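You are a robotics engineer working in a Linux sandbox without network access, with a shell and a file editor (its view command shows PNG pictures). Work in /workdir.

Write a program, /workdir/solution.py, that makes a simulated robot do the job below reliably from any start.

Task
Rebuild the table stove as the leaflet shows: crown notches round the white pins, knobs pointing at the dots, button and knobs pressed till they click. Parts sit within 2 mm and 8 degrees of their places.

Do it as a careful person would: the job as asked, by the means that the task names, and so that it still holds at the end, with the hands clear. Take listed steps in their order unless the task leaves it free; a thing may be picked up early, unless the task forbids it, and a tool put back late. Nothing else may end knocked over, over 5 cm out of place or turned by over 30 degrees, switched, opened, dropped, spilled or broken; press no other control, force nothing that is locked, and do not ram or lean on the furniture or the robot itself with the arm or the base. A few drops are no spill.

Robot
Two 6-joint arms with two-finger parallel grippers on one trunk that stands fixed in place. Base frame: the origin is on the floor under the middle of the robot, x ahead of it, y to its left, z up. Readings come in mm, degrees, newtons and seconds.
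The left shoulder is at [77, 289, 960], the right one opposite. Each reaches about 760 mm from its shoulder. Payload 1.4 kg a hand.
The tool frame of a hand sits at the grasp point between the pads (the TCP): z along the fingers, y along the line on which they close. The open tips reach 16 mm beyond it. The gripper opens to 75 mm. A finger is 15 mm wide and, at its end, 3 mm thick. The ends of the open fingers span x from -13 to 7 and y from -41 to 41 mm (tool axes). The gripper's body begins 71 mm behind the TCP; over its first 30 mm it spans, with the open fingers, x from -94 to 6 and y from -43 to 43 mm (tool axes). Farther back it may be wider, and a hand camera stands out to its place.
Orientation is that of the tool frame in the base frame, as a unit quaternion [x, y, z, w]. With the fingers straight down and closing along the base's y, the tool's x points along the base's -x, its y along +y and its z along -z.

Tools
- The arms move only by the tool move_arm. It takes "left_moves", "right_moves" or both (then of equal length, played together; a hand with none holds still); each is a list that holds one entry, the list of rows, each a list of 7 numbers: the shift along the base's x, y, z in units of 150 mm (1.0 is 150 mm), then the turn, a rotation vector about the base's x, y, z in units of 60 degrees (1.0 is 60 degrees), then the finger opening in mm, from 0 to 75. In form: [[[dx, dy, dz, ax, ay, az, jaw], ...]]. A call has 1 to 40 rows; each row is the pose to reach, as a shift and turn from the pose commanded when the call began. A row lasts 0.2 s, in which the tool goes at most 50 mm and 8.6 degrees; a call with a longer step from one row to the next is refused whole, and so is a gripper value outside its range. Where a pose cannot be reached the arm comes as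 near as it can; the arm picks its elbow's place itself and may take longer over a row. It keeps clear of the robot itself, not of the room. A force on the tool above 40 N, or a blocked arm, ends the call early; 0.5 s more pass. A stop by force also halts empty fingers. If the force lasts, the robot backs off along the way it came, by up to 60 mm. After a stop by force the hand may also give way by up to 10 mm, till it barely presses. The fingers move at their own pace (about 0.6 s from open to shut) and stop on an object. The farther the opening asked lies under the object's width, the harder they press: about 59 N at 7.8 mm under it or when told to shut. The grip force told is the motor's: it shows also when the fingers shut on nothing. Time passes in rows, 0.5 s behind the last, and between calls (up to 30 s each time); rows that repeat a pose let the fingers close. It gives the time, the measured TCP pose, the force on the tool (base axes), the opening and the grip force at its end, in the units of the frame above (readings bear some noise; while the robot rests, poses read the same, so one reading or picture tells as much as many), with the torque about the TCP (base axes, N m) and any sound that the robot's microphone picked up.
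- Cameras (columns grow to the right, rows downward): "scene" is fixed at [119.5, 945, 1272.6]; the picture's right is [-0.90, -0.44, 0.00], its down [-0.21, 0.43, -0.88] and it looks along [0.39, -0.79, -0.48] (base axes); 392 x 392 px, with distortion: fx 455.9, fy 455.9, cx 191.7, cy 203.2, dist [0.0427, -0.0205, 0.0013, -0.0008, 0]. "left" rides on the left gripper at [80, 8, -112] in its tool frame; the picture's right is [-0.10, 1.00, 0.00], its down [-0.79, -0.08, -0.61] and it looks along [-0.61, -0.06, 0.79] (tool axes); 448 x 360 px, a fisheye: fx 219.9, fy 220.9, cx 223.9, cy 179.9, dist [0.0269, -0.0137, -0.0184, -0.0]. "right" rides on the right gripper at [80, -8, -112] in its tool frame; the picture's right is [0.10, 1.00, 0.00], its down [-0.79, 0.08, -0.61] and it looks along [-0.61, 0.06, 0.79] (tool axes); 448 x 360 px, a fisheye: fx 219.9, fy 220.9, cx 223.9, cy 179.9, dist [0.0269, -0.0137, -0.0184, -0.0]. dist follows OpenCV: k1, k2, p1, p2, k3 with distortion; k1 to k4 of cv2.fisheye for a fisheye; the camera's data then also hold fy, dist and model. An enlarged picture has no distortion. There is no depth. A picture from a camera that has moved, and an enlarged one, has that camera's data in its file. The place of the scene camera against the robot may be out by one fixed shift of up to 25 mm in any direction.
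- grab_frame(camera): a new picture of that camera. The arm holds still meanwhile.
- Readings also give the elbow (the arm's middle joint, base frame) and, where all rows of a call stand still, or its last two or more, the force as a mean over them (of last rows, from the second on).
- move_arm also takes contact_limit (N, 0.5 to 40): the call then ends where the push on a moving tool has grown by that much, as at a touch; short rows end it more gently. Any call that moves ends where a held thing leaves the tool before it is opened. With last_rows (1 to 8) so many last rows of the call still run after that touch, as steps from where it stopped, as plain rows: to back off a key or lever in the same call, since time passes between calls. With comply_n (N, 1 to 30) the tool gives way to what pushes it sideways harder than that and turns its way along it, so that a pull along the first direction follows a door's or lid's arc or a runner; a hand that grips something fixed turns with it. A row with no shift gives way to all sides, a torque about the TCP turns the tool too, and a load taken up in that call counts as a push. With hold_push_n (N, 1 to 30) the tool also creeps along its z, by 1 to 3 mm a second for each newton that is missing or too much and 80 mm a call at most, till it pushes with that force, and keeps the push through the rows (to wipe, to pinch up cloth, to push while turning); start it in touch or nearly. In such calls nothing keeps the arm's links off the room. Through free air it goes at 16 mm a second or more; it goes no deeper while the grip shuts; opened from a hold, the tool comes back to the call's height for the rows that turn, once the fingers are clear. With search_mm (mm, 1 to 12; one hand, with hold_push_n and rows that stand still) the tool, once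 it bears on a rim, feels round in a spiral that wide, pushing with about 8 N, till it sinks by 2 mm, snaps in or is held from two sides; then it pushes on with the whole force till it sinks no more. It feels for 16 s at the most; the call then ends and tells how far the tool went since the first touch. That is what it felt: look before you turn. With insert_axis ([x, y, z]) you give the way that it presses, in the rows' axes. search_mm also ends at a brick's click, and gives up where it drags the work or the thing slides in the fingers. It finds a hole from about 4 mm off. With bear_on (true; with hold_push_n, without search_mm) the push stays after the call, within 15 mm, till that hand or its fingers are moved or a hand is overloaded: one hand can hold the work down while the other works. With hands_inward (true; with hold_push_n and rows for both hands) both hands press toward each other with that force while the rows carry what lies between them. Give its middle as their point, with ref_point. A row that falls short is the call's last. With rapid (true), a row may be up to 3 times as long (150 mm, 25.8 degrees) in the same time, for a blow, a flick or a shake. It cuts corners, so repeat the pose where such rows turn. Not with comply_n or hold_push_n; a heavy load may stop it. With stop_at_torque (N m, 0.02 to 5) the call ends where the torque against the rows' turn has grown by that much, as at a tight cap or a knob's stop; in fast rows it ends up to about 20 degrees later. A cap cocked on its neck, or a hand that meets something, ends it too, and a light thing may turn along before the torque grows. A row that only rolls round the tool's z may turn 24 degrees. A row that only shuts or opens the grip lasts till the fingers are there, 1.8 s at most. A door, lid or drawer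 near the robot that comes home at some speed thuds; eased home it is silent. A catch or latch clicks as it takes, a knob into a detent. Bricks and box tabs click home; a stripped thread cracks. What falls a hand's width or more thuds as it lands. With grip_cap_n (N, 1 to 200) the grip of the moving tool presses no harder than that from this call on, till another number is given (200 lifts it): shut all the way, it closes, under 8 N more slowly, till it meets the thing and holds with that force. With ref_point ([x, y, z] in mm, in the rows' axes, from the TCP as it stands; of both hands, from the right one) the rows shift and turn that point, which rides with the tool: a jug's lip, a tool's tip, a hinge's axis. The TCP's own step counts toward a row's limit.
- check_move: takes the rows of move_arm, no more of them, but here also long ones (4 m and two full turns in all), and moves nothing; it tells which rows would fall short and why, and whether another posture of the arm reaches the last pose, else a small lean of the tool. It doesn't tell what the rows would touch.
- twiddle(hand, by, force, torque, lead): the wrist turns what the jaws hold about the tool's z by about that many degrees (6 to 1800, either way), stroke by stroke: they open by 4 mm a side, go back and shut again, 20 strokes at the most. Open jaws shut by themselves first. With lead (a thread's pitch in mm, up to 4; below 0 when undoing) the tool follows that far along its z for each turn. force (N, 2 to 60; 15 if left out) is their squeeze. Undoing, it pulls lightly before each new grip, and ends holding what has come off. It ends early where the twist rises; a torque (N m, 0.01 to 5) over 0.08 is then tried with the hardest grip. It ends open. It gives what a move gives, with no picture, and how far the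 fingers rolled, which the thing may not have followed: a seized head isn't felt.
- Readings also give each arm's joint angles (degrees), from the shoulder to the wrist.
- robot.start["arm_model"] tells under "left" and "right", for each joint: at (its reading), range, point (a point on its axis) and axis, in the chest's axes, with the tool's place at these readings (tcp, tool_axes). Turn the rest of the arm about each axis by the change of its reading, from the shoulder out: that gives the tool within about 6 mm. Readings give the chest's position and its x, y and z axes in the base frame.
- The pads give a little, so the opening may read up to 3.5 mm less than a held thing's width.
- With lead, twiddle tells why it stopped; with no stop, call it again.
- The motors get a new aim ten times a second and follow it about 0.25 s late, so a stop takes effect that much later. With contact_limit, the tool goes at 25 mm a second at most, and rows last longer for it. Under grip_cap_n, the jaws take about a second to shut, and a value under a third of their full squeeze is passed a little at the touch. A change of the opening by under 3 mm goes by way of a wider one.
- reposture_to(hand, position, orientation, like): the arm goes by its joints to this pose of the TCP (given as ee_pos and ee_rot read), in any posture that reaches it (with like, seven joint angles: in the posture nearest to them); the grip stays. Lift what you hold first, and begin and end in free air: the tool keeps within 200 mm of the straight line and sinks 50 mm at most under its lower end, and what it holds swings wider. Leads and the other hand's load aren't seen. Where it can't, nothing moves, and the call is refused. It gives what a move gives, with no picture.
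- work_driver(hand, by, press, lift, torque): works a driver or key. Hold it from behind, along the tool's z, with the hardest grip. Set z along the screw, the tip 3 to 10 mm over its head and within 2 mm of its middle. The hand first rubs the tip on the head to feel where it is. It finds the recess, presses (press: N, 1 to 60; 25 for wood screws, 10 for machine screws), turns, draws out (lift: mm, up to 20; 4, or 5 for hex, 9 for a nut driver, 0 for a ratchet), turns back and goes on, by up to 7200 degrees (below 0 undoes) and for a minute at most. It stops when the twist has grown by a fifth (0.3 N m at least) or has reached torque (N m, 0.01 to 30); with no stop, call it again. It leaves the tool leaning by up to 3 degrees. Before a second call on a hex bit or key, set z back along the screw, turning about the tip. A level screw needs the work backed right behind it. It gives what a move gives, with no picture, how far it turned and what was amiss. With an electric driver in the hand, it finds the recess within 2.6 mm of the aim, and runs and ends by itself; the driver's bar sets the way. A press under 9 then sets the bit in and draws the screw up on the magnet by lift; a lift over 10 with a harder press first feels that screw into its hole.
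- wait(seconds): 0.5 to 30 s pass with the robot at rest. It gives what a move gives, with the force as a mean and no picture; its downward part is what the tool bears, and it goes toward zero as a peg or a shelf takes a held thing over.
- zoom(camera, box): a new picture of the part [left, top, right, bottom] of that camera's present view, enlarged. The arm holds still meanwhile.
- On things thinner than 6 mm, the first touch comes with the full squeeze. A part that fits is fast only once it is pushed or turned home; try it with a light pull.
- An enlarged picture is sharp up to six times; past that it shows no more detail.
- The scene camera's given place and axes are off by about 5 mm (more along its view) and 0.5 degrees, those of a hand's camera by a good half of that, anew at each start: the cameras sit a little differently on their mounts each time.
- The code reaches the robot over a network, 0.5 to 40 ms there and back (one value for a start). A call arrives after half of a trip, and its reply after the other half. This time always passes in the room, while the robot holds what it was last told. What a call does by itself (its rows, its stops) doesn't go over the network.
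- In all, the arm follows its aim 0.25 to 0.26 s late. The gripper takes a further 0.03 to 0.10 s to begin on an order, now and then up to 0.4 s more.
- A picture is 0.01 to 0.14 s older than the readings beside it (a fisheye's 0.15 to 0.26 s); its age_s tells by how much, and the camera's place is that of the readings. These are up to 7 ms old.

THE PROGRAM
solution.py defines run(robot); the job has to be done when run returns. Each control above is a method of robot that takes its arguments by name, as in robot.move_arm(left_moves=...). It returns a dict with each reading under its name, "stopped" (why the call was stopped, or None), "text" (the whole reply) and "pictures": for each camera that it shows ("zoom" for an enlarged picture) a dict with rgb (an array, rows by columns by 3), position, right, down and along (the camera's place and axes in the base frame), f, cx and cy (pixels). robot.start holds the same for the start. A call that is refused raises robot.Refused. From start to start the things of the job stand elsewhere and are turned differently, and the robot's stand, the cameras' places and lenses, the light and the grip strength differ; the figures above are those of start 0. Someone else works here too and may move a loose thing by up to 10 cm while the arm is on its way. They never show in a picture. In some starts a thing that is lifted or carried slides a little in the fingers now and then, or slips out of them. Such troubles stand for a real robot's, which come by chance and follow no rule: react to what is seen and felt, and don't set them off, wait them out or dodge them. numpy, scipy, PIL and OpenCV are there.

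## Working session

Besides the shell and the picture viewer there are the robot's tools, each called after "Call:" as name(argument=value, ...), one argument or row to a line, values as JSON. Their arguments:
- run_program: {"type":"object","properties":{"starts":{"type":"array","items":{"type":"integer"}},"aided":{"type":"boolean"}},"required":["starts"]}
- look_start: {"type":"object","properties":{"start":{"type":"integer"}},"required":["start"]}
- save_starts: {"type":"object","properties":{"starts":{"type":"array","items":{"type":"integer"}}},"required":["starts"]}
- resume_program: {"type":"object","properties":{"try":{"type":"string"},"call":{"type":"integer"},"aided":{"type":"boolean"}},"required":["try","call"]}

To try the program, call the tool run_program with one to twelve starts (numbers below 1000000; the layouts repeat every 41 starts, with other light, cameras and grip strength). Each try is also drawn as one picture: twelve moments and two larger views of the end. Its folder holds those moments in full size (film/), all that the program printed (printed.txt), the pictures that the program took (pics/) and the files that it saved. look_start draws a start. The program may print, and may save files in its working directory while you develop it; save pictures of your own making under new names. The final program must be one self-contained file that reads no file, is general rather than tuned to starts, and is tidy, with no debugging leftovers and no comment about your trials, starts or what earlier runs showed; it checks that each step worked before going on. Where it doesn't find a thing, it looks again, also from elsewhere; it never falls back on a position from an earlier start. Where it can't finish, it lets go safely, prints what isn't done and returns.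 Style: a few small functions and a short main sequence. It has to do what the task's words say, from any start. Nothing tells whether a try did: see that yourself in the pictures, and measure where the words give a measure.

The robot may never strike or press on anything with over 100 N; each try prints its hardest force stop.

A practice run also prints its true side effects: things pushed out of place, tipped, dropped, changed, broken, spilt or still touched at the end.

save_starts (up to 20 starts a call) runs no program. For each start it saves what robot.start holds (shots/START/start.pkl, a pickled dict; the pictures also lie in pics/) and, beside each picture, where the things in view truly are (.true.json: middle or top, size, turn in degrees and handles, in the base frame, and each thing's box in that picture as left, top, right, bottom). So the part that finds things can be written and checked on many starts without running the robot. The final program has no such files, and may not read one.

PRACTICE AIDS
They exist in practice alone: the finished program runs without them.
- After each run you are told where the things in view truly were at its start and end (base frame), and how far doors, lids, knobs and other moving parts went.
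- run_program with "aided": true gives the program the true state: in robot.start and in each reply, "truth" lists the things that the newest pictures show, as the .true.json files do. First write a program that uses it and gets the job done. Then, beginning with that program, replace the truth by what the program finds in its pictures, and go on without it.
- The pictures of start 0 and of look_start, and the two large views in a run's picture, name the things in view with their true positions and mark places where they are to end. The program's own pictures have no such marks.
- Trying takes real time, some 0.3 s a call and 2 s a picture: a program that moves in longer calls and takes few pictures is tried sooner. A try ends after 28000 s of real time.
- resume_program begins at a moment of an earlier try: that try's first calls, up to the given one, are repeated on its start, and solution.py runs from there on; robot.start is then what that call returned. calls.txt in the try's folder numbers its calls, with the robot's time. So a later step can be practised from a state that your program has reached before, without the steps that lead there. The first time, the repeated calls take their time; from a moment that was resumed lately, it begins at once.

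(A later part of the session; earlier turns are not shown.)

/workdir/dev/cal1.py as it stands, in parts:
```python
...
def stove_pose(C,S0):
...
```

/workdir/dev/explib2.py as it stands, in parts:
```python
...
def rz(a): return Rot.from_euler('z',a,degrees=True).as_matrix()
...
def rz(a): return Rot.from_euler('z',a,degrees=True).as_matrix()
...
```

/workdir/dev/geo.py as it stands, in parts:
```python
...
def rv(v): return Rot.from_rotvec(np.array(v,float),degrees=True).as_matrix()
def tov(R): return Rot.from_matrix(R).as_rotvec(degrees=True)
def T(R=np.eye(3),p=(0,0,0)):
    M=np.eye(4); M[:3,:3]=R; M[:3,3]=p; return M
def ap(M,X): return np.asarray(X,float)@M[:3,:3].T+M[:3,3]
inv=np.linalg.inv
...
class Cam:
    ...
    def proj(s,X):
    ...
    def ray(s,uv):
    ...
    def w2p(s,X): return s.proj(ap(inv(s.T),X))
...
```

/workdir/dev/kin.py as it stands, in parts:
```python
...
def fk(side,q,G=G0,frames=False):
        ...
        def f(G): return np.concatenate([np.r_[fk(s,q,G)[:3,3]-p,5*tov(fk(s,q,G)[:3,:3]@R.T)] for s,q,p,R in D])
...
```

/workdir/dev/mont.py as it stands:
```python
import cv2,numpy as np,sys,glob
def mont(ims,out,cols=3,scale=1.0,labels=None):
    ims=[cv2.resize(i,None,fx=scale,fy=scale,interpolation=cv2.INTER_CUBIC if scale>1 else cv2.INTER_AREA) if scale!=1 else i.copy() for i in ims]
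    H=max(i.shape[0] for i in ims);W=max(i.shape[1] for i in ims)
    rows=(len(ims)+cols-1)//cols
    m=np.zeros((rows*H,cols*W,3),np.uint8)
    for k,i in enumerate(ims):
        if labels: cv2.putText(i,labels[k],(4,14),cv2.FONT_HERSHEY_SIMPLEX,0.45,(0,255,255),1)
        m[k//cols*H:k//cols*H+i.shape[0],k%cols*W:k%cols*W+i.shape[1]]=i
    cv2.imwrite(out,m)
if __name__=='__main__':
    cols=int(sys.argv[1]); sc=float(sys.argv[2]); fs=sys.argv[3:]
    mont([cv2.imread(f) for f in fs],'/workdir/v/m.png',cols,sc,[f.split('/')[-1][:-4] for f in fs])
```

View /workdir/v/m.png

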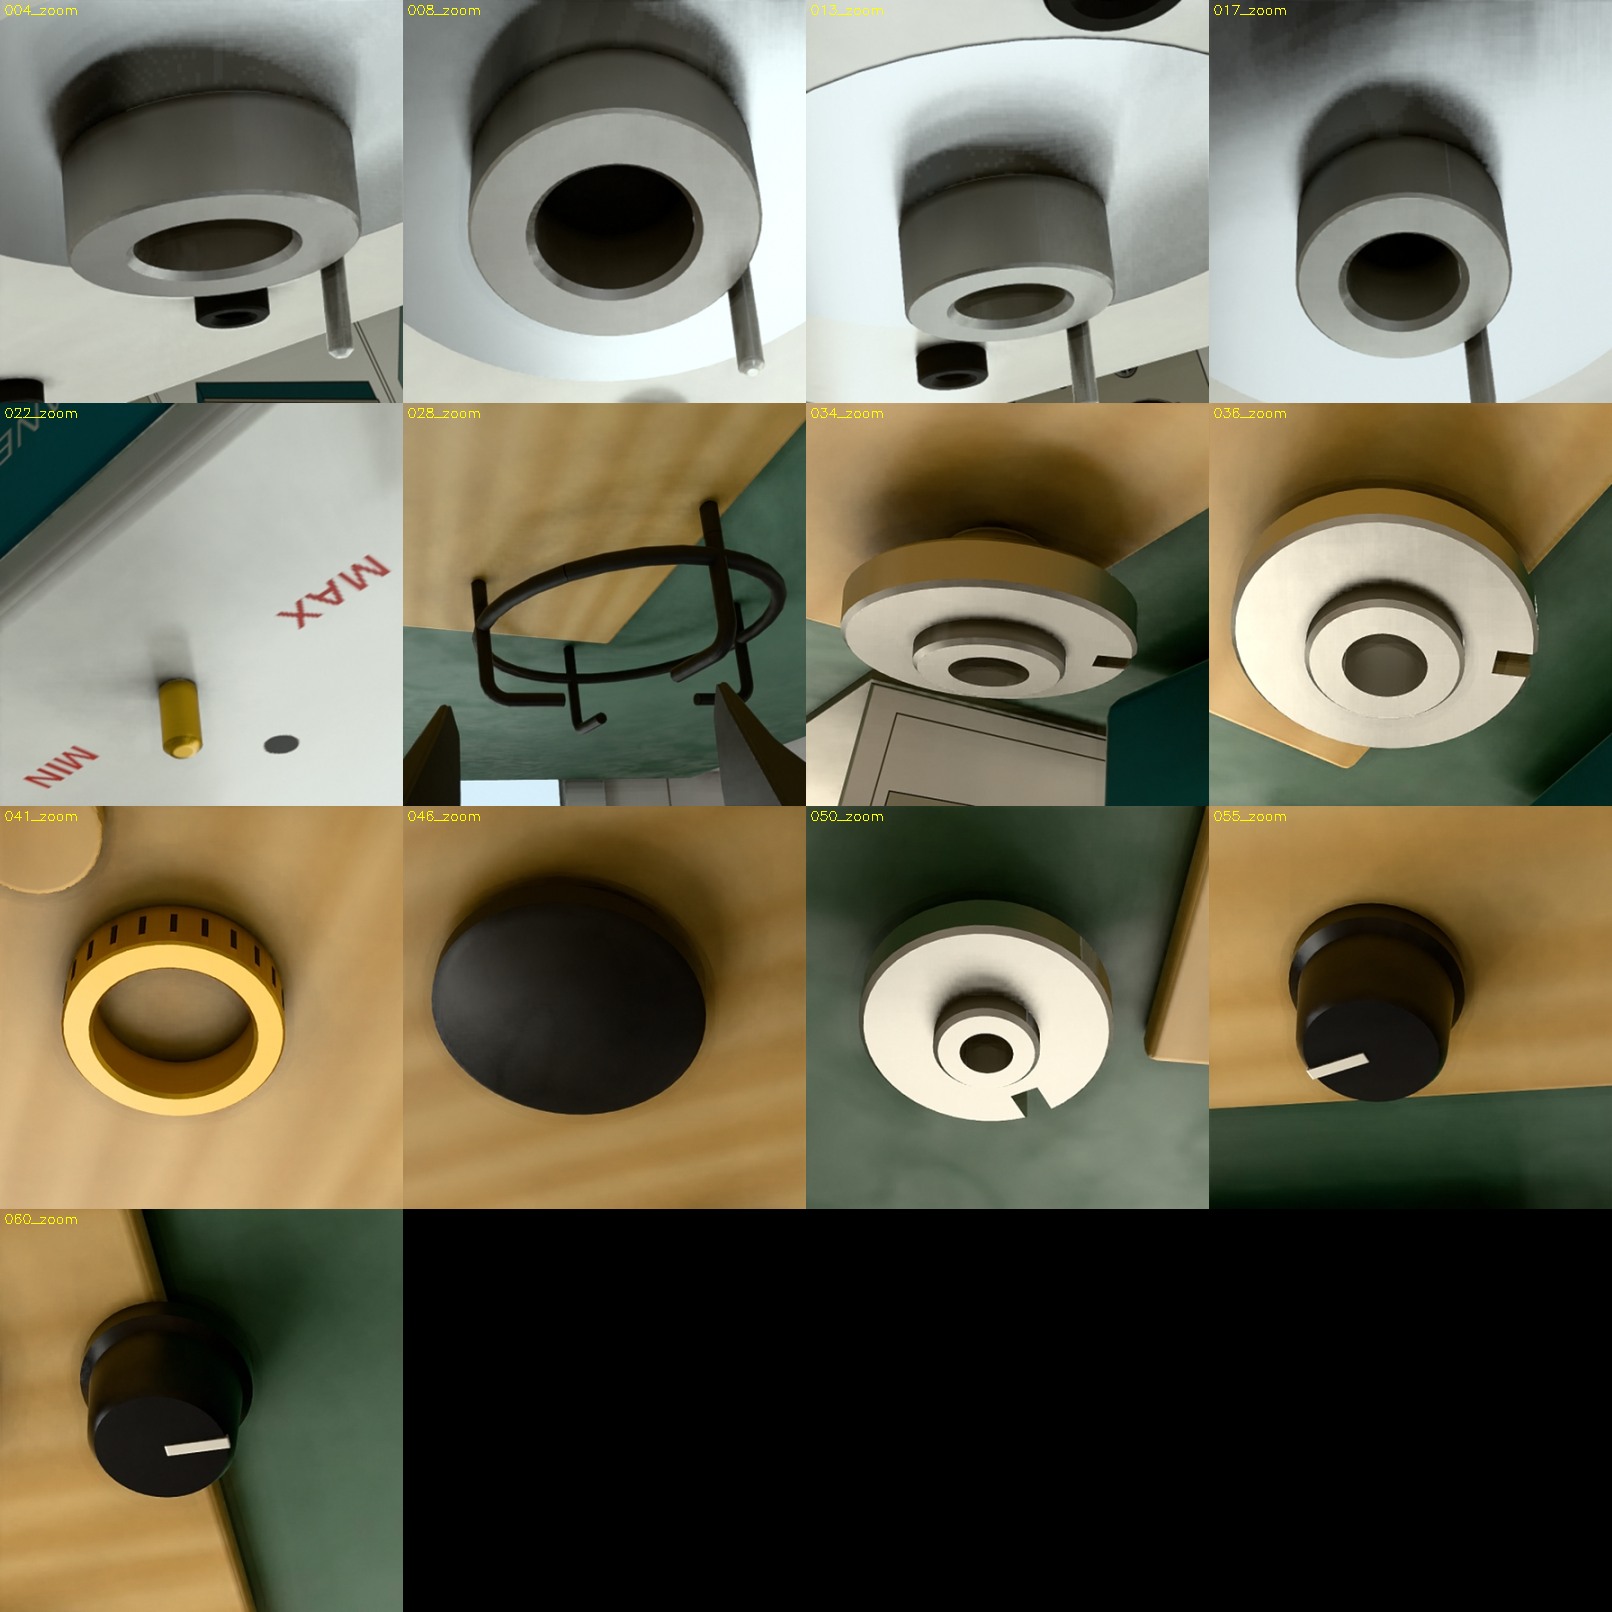

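```bash
cd /workdir
cat > dev/fit.py <<'EOF'
from geo import *
class Shape:
    def __init__(s,pieces):
        s.pieces=[(np.array(c,float),np.array(p,float)) for c,p in pieces]; s.solids=[]
        for c,p in s.pieces:
            z0=p[:,1].min(); m=np.zeros((int((p[:,1].max()-z0)*10)+3,int(p[:,0].max()*10)+3),np.uint8)
            cv2.fillPoly(m,[np.round((p-[0,z0])*10+[0,1]).astype(np.int32)],1)
            s.solids.append((c,z0,cv2.erode(m,np.ones((3,3)))))
    def hidden(s,X,eye):
        d=eye-X; d/=np.linalg.norm(d,axis=1,keepdims=True)
        Q=X[:,None]+d[:,None]*np.r_[0.3,0.6,1,1.5,2:16:1,16:70:2][:,None]; h=np.zeros(len(X),bool)
        for c,z0,m in s.solids:
            i=np.clip((Q[...,2]-z0)*10+1.5,0,m.shape[0]-1).astype(int); j=np.minimum(np.hypot(Q[...,0]-c[0],Q[...,1]-c[1])*10+.5,m.shape[1]-1).astype(int)
            h|=m[i,j].any(1)
        return h
    def edges(s,eye,gap=1.5):
        X=[];Tn=[];I=[]
        for k,(c,p) in enumerate(s.pieces):
            for j,(r,z) in enumerate(p):
                if r>0:
                    a=np.linspace(0,2*np.pi,int(max(16,min(90,2*np.pi*r/gap))),endpoint=False)
                    X.append(np.c_[c[0]+r*np.cos(a),c[1]+r*np.sin(a),0*a+z]);Tn.append(np.c_[-np.sin(a),np.cos(a),0*a]);I+=[(k,j,0)]*len(a)
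                r1,z1=p[(j+1)%len(p)]
                if z1-z>3 and r>0:
                    v=eye[:2]-c; g=(r+(r1-r)/(z1-z)*(eye[2]-z))/np.linalg.norm(v)
                    if abs(g)<0.95:
                        for sg in (1,-1):
                            a=np.arctan2(v[1],v[0])+sg*np.arccos(g); u=np.array([np.cos(a),np.sin(a)])
                            A=np.r_[c+r*u,z];B=np.r_[c+r1*u,z1]; t=np.linspace(.15,.85,int((z1-z)/gap)+1)[:,None]
                            X.append(A+t*(B-A));Tn.append(np.tile((B-A)/np.linalg.norm(B-A),(len(t),1)));I+=[(k,j,1)]*len(t)
        X=np.vstack(X);Tn=np.vstack(Tn);I=np.array(I); ok=~s.hidden(X,eye)
        return X[ok],Tn[ok],I[ok]
def prep(C):
    if not hasattr(C,'img'): C.img=cv2.GaussianBlur(np.sqrt(C.rgb.astype(np.float32)+8),(0,0),0.8)
def pn(C,P,X,Tn):
    Xc=ap(P,X); uv=C.proj(Xc); t=C.proj(Xc+0.1*Tn@P[:3,:3].T)-uv; t/=np.linalg.norm(t,axis=1,keepdims=True)+1e-9
    return uv,t,np.c_[t[:,1],-t[:,0]]
def match(C,uv,t,n,w):
    prep(C); st=max(0.5,w/12); s=np.arange(-np.ceil(w/st)-2,np.ceil(w/st)+3)*st; p=0
    for k in (-1.5,0,1.5):
        Q=(uv[:,None]+k*t[:,None]+s[:,None]*n[:,None]).astype(np.float32); p=p+cv2.remap(C.img,Q[...,0],Q[...,1],cv2.INTER_LINEAR,borderMode=cv2.BORDER_REPLICATE)/3
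    g=np.linalg.norm(p[:,2:]-p[:,:-2],axis=2)/(2*st); s=s[2:-2]; a,b,c=g[:,:-2],g[:,1:-1],g[:,2:]
    sc=np.where((b>=a)&(b>c),np.minimum(b,0.6)*np.exp(-0.5*(s/(0.6*w))**2),0); i=sc.argmax(1); r=np.arange(len(i))
    a,b,c=a[r,i],b[r,i],c[r,i]; off=s[i]+st*np.clip(0.5*(a-c)/np.minimum(a-2*b+c,-1e-6),-.5,.5)
    H,W=C.img.shape[:2]; inside=(uv>3).all(1)&(uv<[W-4,H-4]).all(1)
    return off,np.where(inside&(sc[r,i]>0),np.clip((b-0.08)/0.4,0,1),0)
def step(x): return T(rv(x[:3]),x[3:])
def refine(C,shape,P,widths=(8,6,4,3,2,2),prior=(20,)*3+(50,)*3,mask=None):
    P0=P
    for w in widths:
        X,Tn,I=shape.edges(inv(P)[:3,3]); uv,t,n=pn(C,P,X,Tn); off,wt=match(C,uv,t,n,w)
        if mask is not None: wt=wt*mask(uv)
        J=np.stack([((C.proj(ap(P@step(e*.01),X))-uv)*n).sum(1)/.01 for e in np.eye(6)],1)
        D=inv(P0)@P; x0=np.r_[tov(D[:3,:3]),D[:3,3]]; x=np.zeros(6); L=np.diag(1/np.array(prior,float)**2)
        for _ in range(5):
            W=wt/(1+((off-J@x)/(0.3*w))**2)/(0.3*w)**2/4; x=np.linalg.solve(J.T@(W[:,None]*J)+L,J.T@(W*off)-L@x0)
        P=P@step(x)
    return P,(X,I,uv,n,off,wt,J)
def draw(C,shape,P,scale=2,col=(255,0,255),im=None):
    if im is None: im=cv2.resize(C.rgb[...,::-1],None,fx=scale,fy=scale,interpolation=cv2.INTER_CUBIC)
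    X,Tn,I=shape.edges(inv(P)[:3,3])
    for u in C.proj(ap(P,X)):
        if abs(u).max()<2000: cv2.circle(im,tuple(np.round(((u+.5)*scale-.5)*4).astype(int).tolist()),4,col,-1,cv2.LINE_AA,2)
    return im
def shift_search(C,shape,P,rng,blur=2):
    prep(C); im=cv2.GaussianBlur(C.img,(0,0),blur); gx=cv2.Sobel(im,-1,1,0)/8*blur; gy=cv2.Sobel(im,-1,0,1)/8*blur
    X,Tn,I=shape.edges(inv(P)[:3,3]); uv,t,n=pn(C,P,X,Tn); H,W=im.shape[:2]; sc=0; b=np.round(np.arctan2(n[:,1],n[:,0])/np.pi*8).astype(int)%8
    for k in range(8):
        a=k*np.pi/8; e=np.linalg.norm(gx*np.cos(a)+gy*np.sin(a),axis=2)-0.7*np.linalg.norm(-gx*np.sin(a)+gy*np.cos(a),axis=2); e=np.pad(np.clip(e,-.1,.3),2*rng)
        for u,v in np.round(uv[b==k]).astype(int):
            if -rng<=u<W+rng and -rng<=v<H+rng: sc=sc+e[v+rng:v+3*rng+1,u+rng:u+3*rng+1]
    v,u=np.unravel_index(np.argmax(sc),sc.shape); c=uv.mean(0); a=C.ray(c); b=C.ray(c+[u-rng,v-rng])
    return T(rv(np.degrees(np.cross(a,b))))@P,sc.max()/len(X)
def dims(shape,data,fixed=()):
    # joint linear update of all (r,z) with the poses
    keys=[(k,j) for k,(c,p) in enumerate(shape.pieces) for j in range(len(p)) if p[j,0]>0]; nk=len(keys); A=[];b=[]
    for m,(C,P,(X,I,uv,n,off,wt,J)) in enumerate(data):
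        M=np.zeros((len(X),2*nk+6*len(data))); M[:,2*nk+6*m:2*nk+6*m+6]=J
        cs=np.array([shape.pieces[k][0] for k in I[:,0]]); e=np.c_[X[:,:2]-cs,0*wt]; e/=np.linalg.norm(e,axis=1,keepdims=True)
        jr=((C.proj(ap(P,X+.01*e))-uv)*n).sum(1)/.01; jz=((C.proj(ap(P,X+[0,0,.01]))-uv)*n).sum(1)/.01
        for i,(k,j,sil) in enumerate(I):
            q=keys.index((k,j)); M[i,2*q]=jr[i]; M[i,2*q+1]=0 if sil else jz[i]
        w=np.sqrt(wt/(1+(off/0.8)**2)); A.append(M*w[:,None]); b.append(off*w)
    A=np.vstack(A);b=np.concatenate(b); lam=np.r_[np.ones(2*nk)*3,np.ones(6*len(data))*.01]
    for k,j,d in fixed: lam[2*keys.index((k,j))+d]=1e6
    x=np.linalg.solve(A.T@A+np.diag(lam),A.T@b); out=[(c,p.copy()) for c,p in shape.pieces]
    for q,(k,j) in enumerate(keys): out[k][1][j]+=x[2*q:2*q+2]
    return Shape(out)
EOF
cat > dev/dim1.py <<'EOF'
from fit import *
from mont import mont
import glob,json,sys
def load(f):
    P=json.load(open(f[:-4]+'.json')); P['rgb']=cv2.imread(f)[...,::-1].copy(); return Cam(P)
def crown(R,h,b,sp): return [(0,0),(sp-1,0),(sp,1),(sp,12),(R,12),(R,19),(R-1,20),(h,20),(h,24.5),(h-1.2,25.7),(b,25.7),(b,2),(0,2)]
SH={'large burner crown':crown(29,14.5,7.5,11),'small burner crown':crown(24,10,5,8),
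'large flame ring':[(16,0),(21,0),(21,11),(15.2,11),(15.2,1)],'small flame ring':[(11.5,0),(16,0),(16,11),(10.7,11),(10.7,1)],
'large stove cap':[(0,0),(7,0),(7,6),(26,6),(26,10),(0,12)],'small stove cap':[(0,0),(4.5,0),(4.5,6),(21,6),(21,10),(0,12)],
'stove knob':[(0,0),(14,0),(14,3),(12,5),(11.5,19.5),(10.5,20.7),(0,20.7)],'spark button':[(0,0),(9,0),(9,15),(7.5,17),(0,17)]}
def cases(name):
    out=[]
    for run in ['004_start8','008_start1','008_start27']:
        L=pickle.load(open(f'/workdir/runs/{run}/log.pkl','rb'))
        for e in L:
            if e[0]=='pic' and e[2] is not None and e[1]=='right':
                C=Cam(e[3])
                for t in e[7]:
                    if t['name']==name and t['tilt']<2:
                        u=C.w2p(np.array(t['centre']))
                        if (u>40).all() and (u<408).all(): out.append((C,inv(C.T)@T(np.eye(3),[*t['centre'][:2],t['foot_top_z'][0]])))
    return out
if __name__=='__main__':
  ims=[]
  for name in SH:
    sh=Shape([((0,0),SH[name])]); cs=cases(name); data=[]
    for C,P in cs:
        P=max((shift_search(C,sh,T(np.eye(3),P[:3,3]*k)@T(P[:3,:3]),140) for k in (.92,.96,1,1.04,1.08)),key=lambda a:a[1])[0]
        P,d=refine(C,sh,P,prior=(3,3,3,30,30,30)); data.append((C,P,d))
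    if not data: continue
    jr=int(np.argmax(sh.pieces[0][1][:,0])); 
    for it in range(4):
        sh=dims(sh,data,[(0,jr+1,0),(0,jr+1,1)]); data=[(C,*refine(C,sh,P,(5,4,3),prior=(3,3,3,30,30,30))) for C,P,_ in data]
    print(name,len(data),np.round(sh.pieces[0][1],1).tolist())
    for C,P,_ in data[:2]: ims.append(draw(C,sh,P,1))
  mont(ims,'/workdir/v/m.png',4,0.9)
EOF
cd dev; time python3 dim1.py
```

```text
large burner crown 4 [[0.0, 0.0], [10.2, -0.1], [11.2, 1.1], [11.0, 12.0], [29.0, 12.0], [29.0, 19.0], [28.0, 20.0], [14.5, 19.9], [14.4, 24.7], [13.5, 25.4], [7.6, 25.6], [7.5, 2.0], [0.0, 2.0]]
small burner crown 2 [[0.0, 0.0], [7.0, 0.0], [8.0, 1.0], [8.0, 12.0], [24.0, 12.0], [24.0, 19.0], [23.0, 20.0], [10.0, 19.9], [10.0, 23.8], [9.2, 25.0], [4.8, 25.5], [5.0, 2.0], [0.0, 2.0]]
large flame ring 3 [[15.8, 0.5], [20.9, 0.2], [21.0, 11.0], [15.1, 10.9], [15.5, 0.8]]
large stove cap 2 [[0.0, 0.0], [7.0, 0.0], [7.0, 6.0], [26.1, 5.9], [26.0, 10.0], [0.0, 12.0]]
small stove cap 1 [[0.0, 0.0], [4.5, 0.0], [4.5, 6.0], [21.1, 5.4], [21.0, 10.0], [0.0, 12.0]]
stove knob 5 [[0.0, 0.0], [14.0, -0.0], [14.0, 3.0], [12.1, 4.9], [11.7, 19.3], [10.8, 20.4], [0.0, 20.7]]
spark button 1 [[0.0, 0.0], [8.9, 0.2], [9.0, 15.0], [7.2, 16.9], [0.0, 17.0]]
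real	0m38.505s
user	0m32.365s
sys	0m1.775s
```

View /workdir/v/m.png

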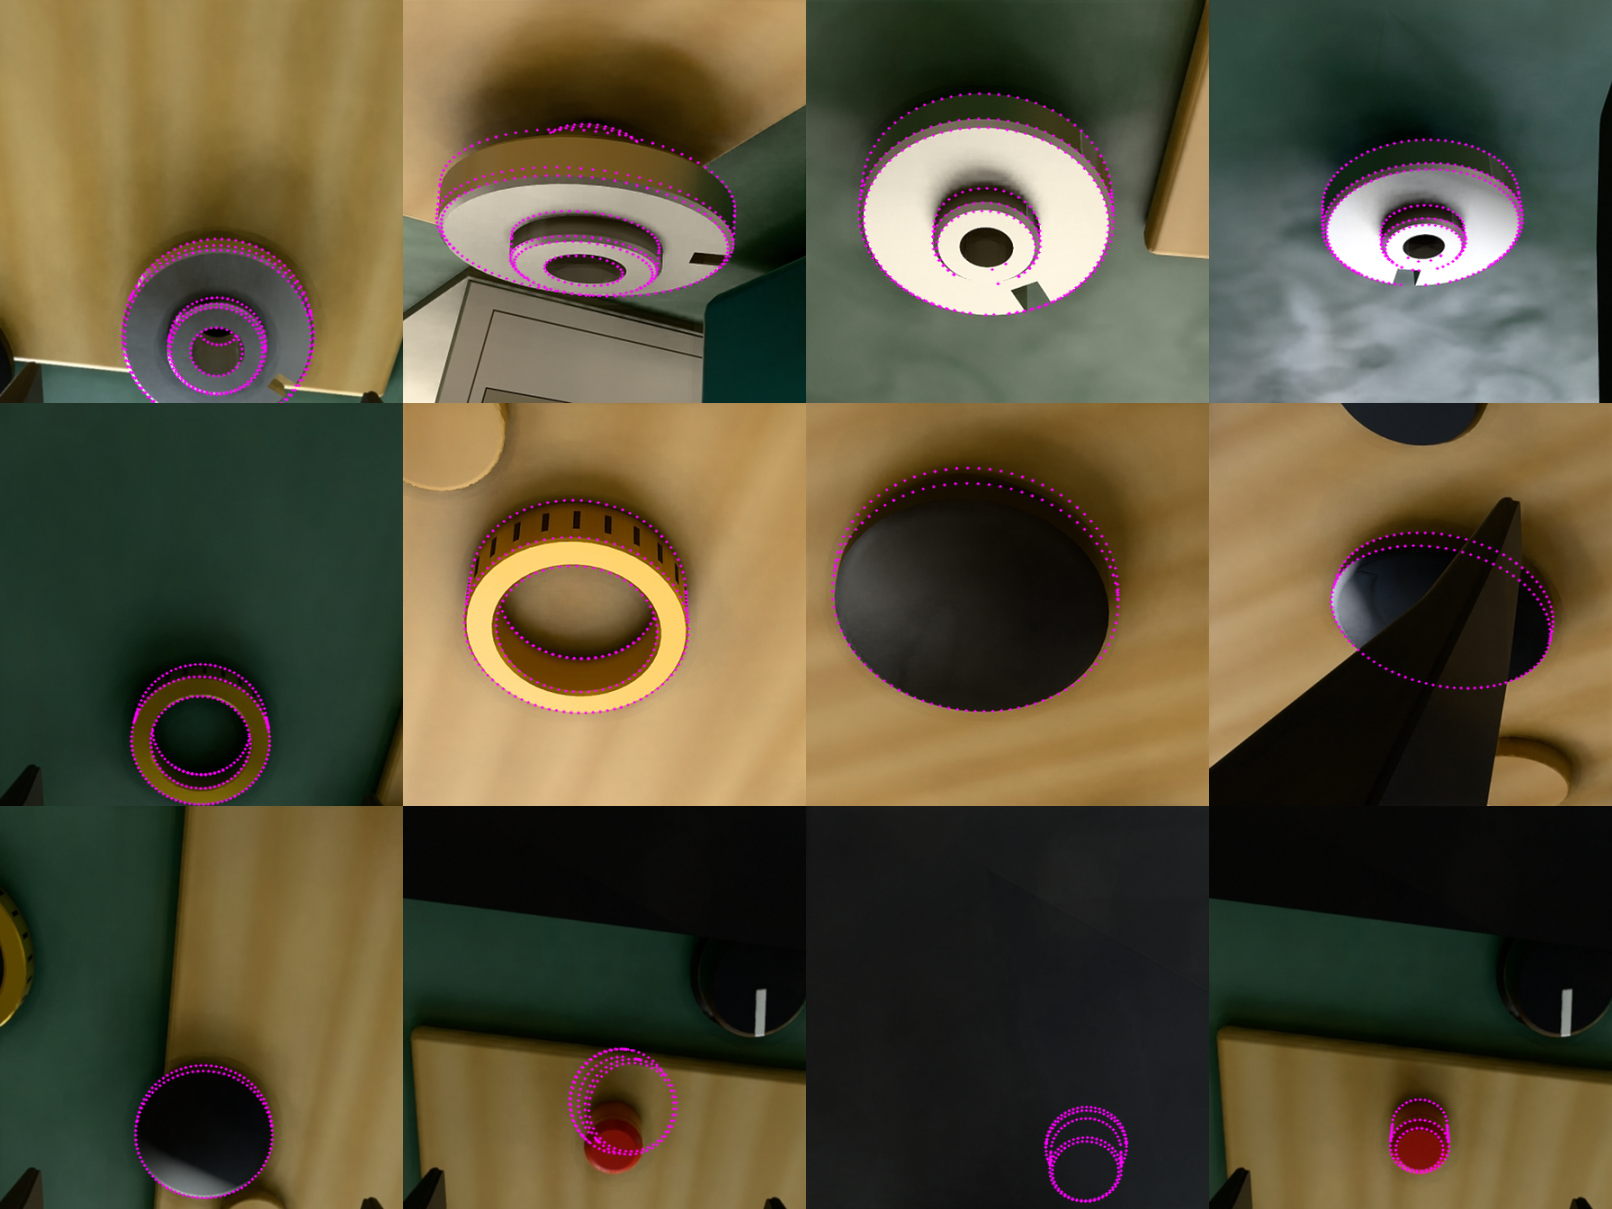

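```bash
cd /workdir/dev; cat > dim2.py <<'EOF'
from fit import *
from mont import mont
from cal1 import stove_pose
P0=dict(a=45.25,by=88,sr=7.5,sh=5.5,si=4,sc=5.5,dr=47,bh=18,LR=21,SR=16,Lb=11.5,Sb=8.5,ch=1.4,pl=26,ps=21,pr=1.9,ph=33,kx=-115,ky=88,kr=3,kh=13,dx=-91,dot=2.5,bx=-115,br=3,bhh=11,sch=1.5,dh=0.4)
def stove(p):
    g=type('o',(),p); out=[]
    for b,R,bo,pin in ((g.by,g.LR,g.Lb,g.pl),(-g.by,g.SR,g.Sb,g.ps)):
        for sx in (1,-1):
            for sy in (1,-1): out.append(((sx*g.a,b+sy*g.a),[(0,0),(g.sr,0),(g.sr,g.sh),(g.sc,g.sh),(g.si,g.sh-g.sch),(g.si,.5),(0,.5)]))
        out.append(((0,b),[(0,-1),(g.dr,g.dh),(0,g.dh)]))
        out.append(((0,b),[(0,0),(R,g.dh),(R,g.bh-.6),(R-.6,g.bh),(bo+g.ch,g.bh),(bo,g.bh-g.ch),(0,0.1)]))
        out.append(((pin,b),[(0,0),(g.pr,0.3),(g.pr,g.ph-1),(g.pr-1,g.ph),(0,g.ph)]))
        out.append(((g.kx,np.sign(b)*g.ky),[(0,0),(g.kr,0),(g.kr,g.kh-1.2),(g.kr-1.2,g.kh),(0,g.kh)]))
        out.append(((g.dx,np.sign(b)*g.ky),[(0,-1),(g.dot,0.1),(0,0.1)]))
    out.append(((g.bx,0),[(0,0),(g.br,0),(g.br,g.bhh-1.2),(g.br-1.2,g.bhh),(0,g.bhh)]))
    return out
if __name__=='__main__':
  data=[]; sh=Shape(stove(P0))
  for run,st,yaw in [('004_start8',(394,135),4),('008_start1',(436,181),1),('008_start27',(429,181),2)]:
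    L=[e for e in pickle.load(open(f'/workdir/runs/{run}/log.pkl','rb')) if e[0]=='pic' and e[1]=='left']
    S0=T(rz(yaw),[st[0]+16,st[1],797])
    for e in L:
        if e[2] is not None: continue
        C=Cam(e[3])
        try: r=stove_pose(C,S0)
        except Exception: r=None
        if r is None: continue
        P,d=refine(C,sh,r[0],(3,2,1.5,1.5)); data.append([C,P,d])
        for z in L:
            if z[2] is not None and np.linalg.norm(z[4]-e[4])<1.5:
                C=Cam(z[3]); P2,d=refine(C,sh,P,(10,8,6,4,3),prior=(.3,.3,.3,1,1,1)); data.append([C,P2,d])
  print(len(data)); p=dict(P0); keys=[k for k in p if k!='by']
  for it in range(6):
    A=[];b=[]; base=stove(p)
    D=[[(np.array(c1)-c0,np.array(p1)-np.array(p0)) for (c0,p0),(c1,p1) in zip(base,stove({**p,k:p[k]+1}))] for k in keys]
    for m,(C,P,(X,I,uv,n,off,wt,J)) in enumerate(data):
        M=np.zeros((len(X),len(keys)+6*len(data))); M[:,len(keys)+6*m:len(keys)+6*m+6]=J
        cs=np.array([base[k][0] for k in I[:,0]]); e=np.c_[X[:,:2]-cs,0*wt]; e/=np.linalg.norm(e,axis=1,keepdims=True)
        G=np.stack([((C.proj(ap(P,X+.01*v))-uv)*n).sum(1)/.01 for v in np.eye(3)],1)
        for q in range(len(keys)):
            dX=np.array([np.r_[D[q][k][0],0 if s else D[q][k][1][j][1]] for k,j,s in I])+e*np.array([D[q][k][1][j][0] for k,j,s in I])[:,None]
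            M[:,q]=(G*dX).sum(1)
        w=np.sqrt(wt/(1+(off/0.8)**2))*(0.3 if C.model else 1); A.append(M*w[:,None]); b.append(off*w)
    A=np.vstack(A);b=np.concatenate(b); x=np.linalg.solve(A.T@A+np.diag(np.r_[np.ones(len(keys))*2,np.ones(6*len(data))*.3]),A.T@b)
    for q,k in enumerate(keys): p[k]+=x[q]*1.3
    sh=Shape(stove(p)); data=[[C,*refine(C,sh,P,(2,1.5) if C.model else (7-it*.7,5-it*.4),prior=(1,1,1,3,3,3))] for C,P,_ in data]
    print({k:round(float(v),1) for k,v in p.items()}) if it in (2,5) else 0
  mont([draw(C,sh,P,1) for C,P,_ in data if not C.model][:16],'/workdir/v/m.png',4,0.9)
EOF
time python3 dim2.py
```

```text
32
{'a': 45.2, 'by': 88.0, 'sr': 7.5, 'sh': 5.5, 'si': 4.0, 'sc': 5.5, 'dr': 47.0, 'bh': 18.0, 'LR': 21.0, 'SR': 16.0, 'Lb': 11.5, 'Sb': 8.5, 'ch': 1.4, 'pl': 26.0, 'ps': 21.0, 'pr': 1.9, 'ph': 33.0, 'kx': -115.0, 'ky': 88.0, 'kr': 3.0, 'kh': 13.0, 'dx': -90.9, 'dot': 2.5, 'bx': -114.9, 'br': 2.9, 'bhh': 10.9, 'sch': 1.5, 'dh': 0.4}
{'a': 45.2, 'by': 88.0, 'sr': 7.5, 'sh': 5.5, 'si': 4.0, 'sc': 5.5, 'dr': 47.0, 'bh': 18.0, 'LR': 21.0, 'SR': 16.0, 'Lb': 11.5, 'Sb': 8.5, 'ch': 1.4, 'pl': 26.0, 'ps': 21.0, 'pr': 1.8, 'ph': 33.0, 'kx': -115.0, 'ky': 88.0, 'kr': 2.9, 'kh': 12.9, 'dx': -91.0, 'dot': 2.5, 'bx': -114.8, 'br': 2.9, 'bhh': 10.8, 'sch': 1.5, 'dh': 0.4}
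real	3m10.583s
user	3m1.481s
sys	0m2.015s
```

View /workdir/v/m.png

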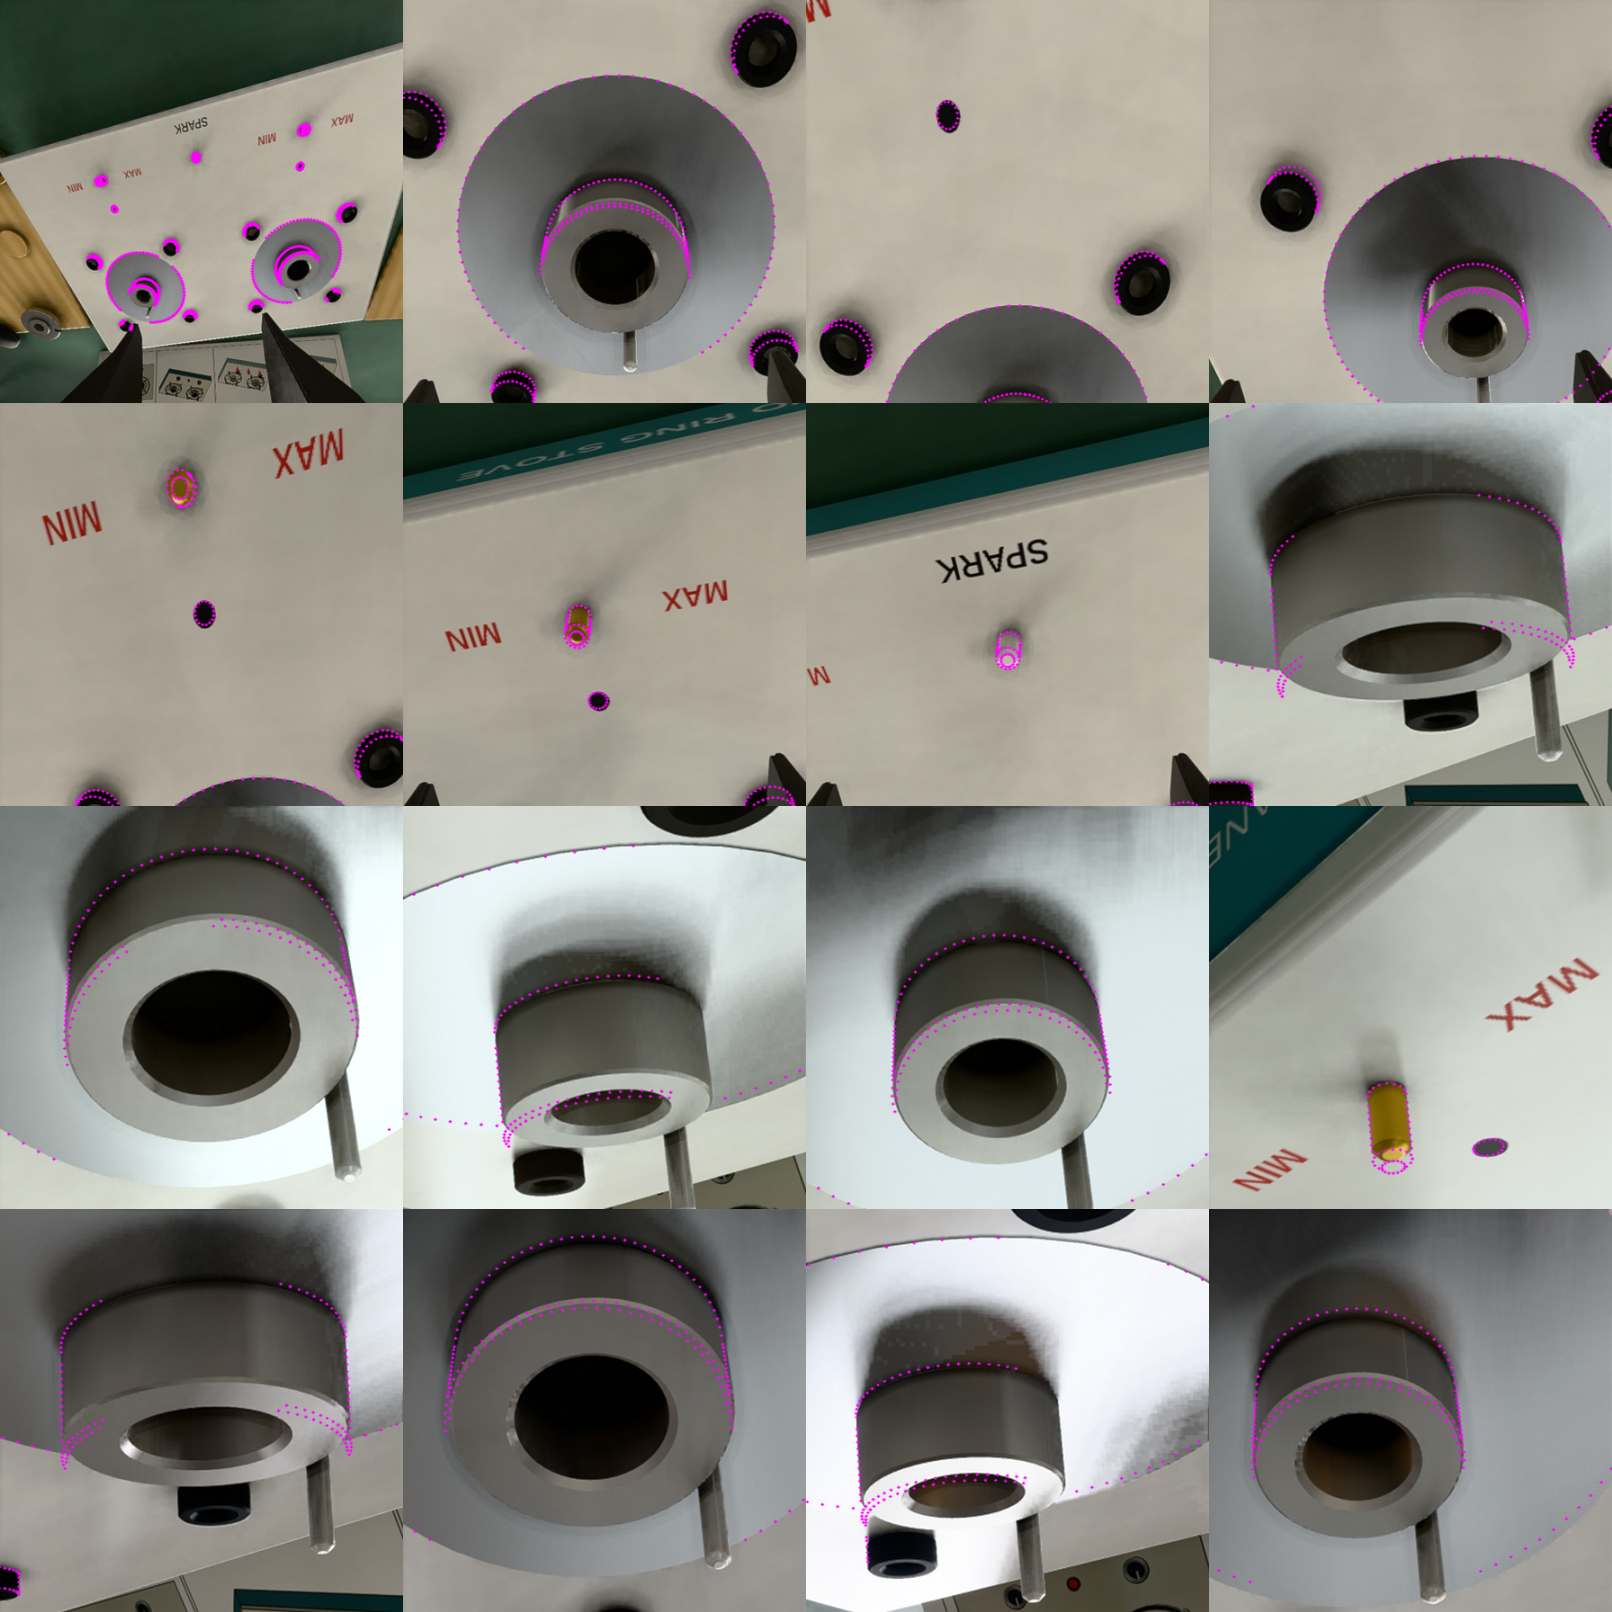

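```bash
cd /workdir/dev; python3 - <<'EOF'
s=open('fit.py').read()
a=s.index("class Shape"); b=s.index("def prep")
s=s[:a]+'''class Shape:
    def __init__(s,pieces,gap=1.5):
        s.pieces=[(np.array(c,float),np.array(p,float)) for c,p in pieces]; X=[];Tn=[];I=[];sl=[];wl=[]
        for k,(c,p) in enumerate(s.pieces):
            q=np.roll(p,-1,0)
            for j,((r,z),(r1,z1)) in enumerate(zip(p,q)):
                if r>0:
                    a=np.linspace(0,2*np.pi,int(np.clip(2*np.pi*r/gap,16,90)),endpoint=False)
                    X.append(np.c_[c[0]+r*np.cos(a),c[1]+r*np.sin(a),0*a+z]);Tn.append(np.c_[-np.sin(a),np.cos(a),0*a]);I+=[(k,j,0)]*len(a)
                if z1-z>3 and r>0:
                    wl+=[(*c,r+t*(r1-r),z+t*(z1-z),(r1-r)/(z1-z),sg,k,j) for t in np.linspace(.15,.85,int((z1-z)/gap)+1) for sg in (1,-1)]
            zs=np.unique(p[:,1])
            for z0,z1 in zip(zs,zs[1:]):
                m=(z0+z1)/2; cr=(p[:,1]<m)!=(q[:,1]<m); f=lambda z:np.sort(p[cr,0]+(z-p[cr,1])/(q[cr,1]-p[cr,1])*(q[cr,0]-p[cr,0]))
                a,b=f(z0),f(z1); ri=max(a[0],b[0]); sl.append((*c,ri+.05 if ri else -1,min(a[-1],b[-1])-.05,z0+.02,z1-.02))
        s.X=np.vstack(X);s.Tn=np.vstack(Tn);s.I=np.array(I);s.slabs=np.array(sl).T;s.walls=np.array(wl).reshape(-1,8).T
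    def hidden(s,X,eye):
        cx,cy,ri,ro,z0,z1=s.slabs; d=eye-X; dz=np.where(abs(d[:,2:])<1e-6,1e-6,d[:,2:])
        a,b=(z0-X[:,2:])/dz,(z1-X[:,2:])/dz; t0=np.maximum(np.minimum(a,b),0); t1=np.minimum(np.maximum(a,b),1)
        x,y=X[:,:1]-cx,X[:,1:2]-cy; dx,dy=d[:,:1],d[:,1:2]; rad=lambda t:np.hypot(x+t*dx,y+t*dy)
        return ((t1>t0)&(rad(np.clip(-(x*dx+y*dy)/(dx*dx+dy*dy+1e-9),t0,t1))<ro)&(np.maximum(rad(t0),rad(t1))>ri)).any(1)
    def edges(s,eye):
        cx,cy,r,z,m,sg,k,j=s.walls; g=(r+m*(eye[2]-z))/np.hypot(eye[0]-cx,eye[1]-cy); ok=abs(g)<.95
        a=np.arctan2(eye[1]-cy,eye[0]-cx)+sg*np.arccos(np.clip(g,-1,1))
        X=np.vstack([s.X,np.c_[cx+r*np.cos(a),cy+r*np.sin(a),z][ok]]); Tn=np.vstack([s.Tn,np.c_[m*np.cos(a),m*np.sin(a),0*a+1][ok]]); I=np.vstack([s.I,np.c_[k,j,0*k+1][ok].astype(int)])
        ok=~s.hidden(X,eye)
        return X[ok],Tn[ok],I[ok]
'''+s[b:]
open('fit.py','w').write(s)
s=open('dim2.py').read()
s=s.replace("bh=18","bh=16").replace("kh=13","kh=12").replace("ph=33","ph=32").replace("(bo,g.bh-g.ch),(0,0.1)]","(bo,g.bh-g.ch),(bo,1),(0,1)]").replace("bhh=11","bhh=10").replace("P2,d=refine(C,sh,P,(10,8,6,4,3)","P2,d=refine(C,sh,shift_search(C,sh,P,12)[0],(10,8,6,4,3)")
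s=s.replace("    from cal1","from cal1").replace("[:16]","[1:13]")
open('dim2.py','w').write(s)
EOF
time OMP_NUM_THREADS=1 python3 dim2.py
```

```text
32
{'a': 45.2, 'by': 88.0, 'sr': 7.5, 'sh': 5.5, 'si': 4.0, 'sc': 5.5, 'dr': 47.1, 'bh': 16.0, 'LR': 21.0, 'SR': 16.0, 'Lb': 11.4, 'Sb': 8.5, 'ch': 1.3, 'pl': 25.9, 'ps': 20.9, 'pr': 1.9, 'ph': 31.9, 'kx': -115.0, 'ky': 88.1, 'kr': 3.0, 'kh': 12.0, 'dx': -90.9, 'dot': 2.6, 'bx': -114.9, 'br': 3.0, 'bhh': 10.0, 'sch': 1.5, 'dh': 0.4}
{'a': 45.2, 'by': 88.0, 'sr': 7.4, 'sh': 5.5, 'si': 3.8, 'sc': 5.4, 'dr': 47.1, 'bh': 15.9, 'LR': 21.0, 'SR': 16.0, 'Lb': 11.4, 'Sb': 8.4, 'ch': 1.2, 'pl': 25.5, 'ps': 20.8, 'pr': 1.9, 'ph': 32.1, 'kx': -115.0, 'ky': 88.2, 'kr': 3.0, 'kh': 11.9, 'dx': -90.9, 'dot': 2.7, 'bx': -114.8, 'br': 2.9, 'bhh': 9.9, 'sch': 1.6, 'dh': 0.2}
real	3m30.956s
user	3m25.411s
sys	0m3.376s
```

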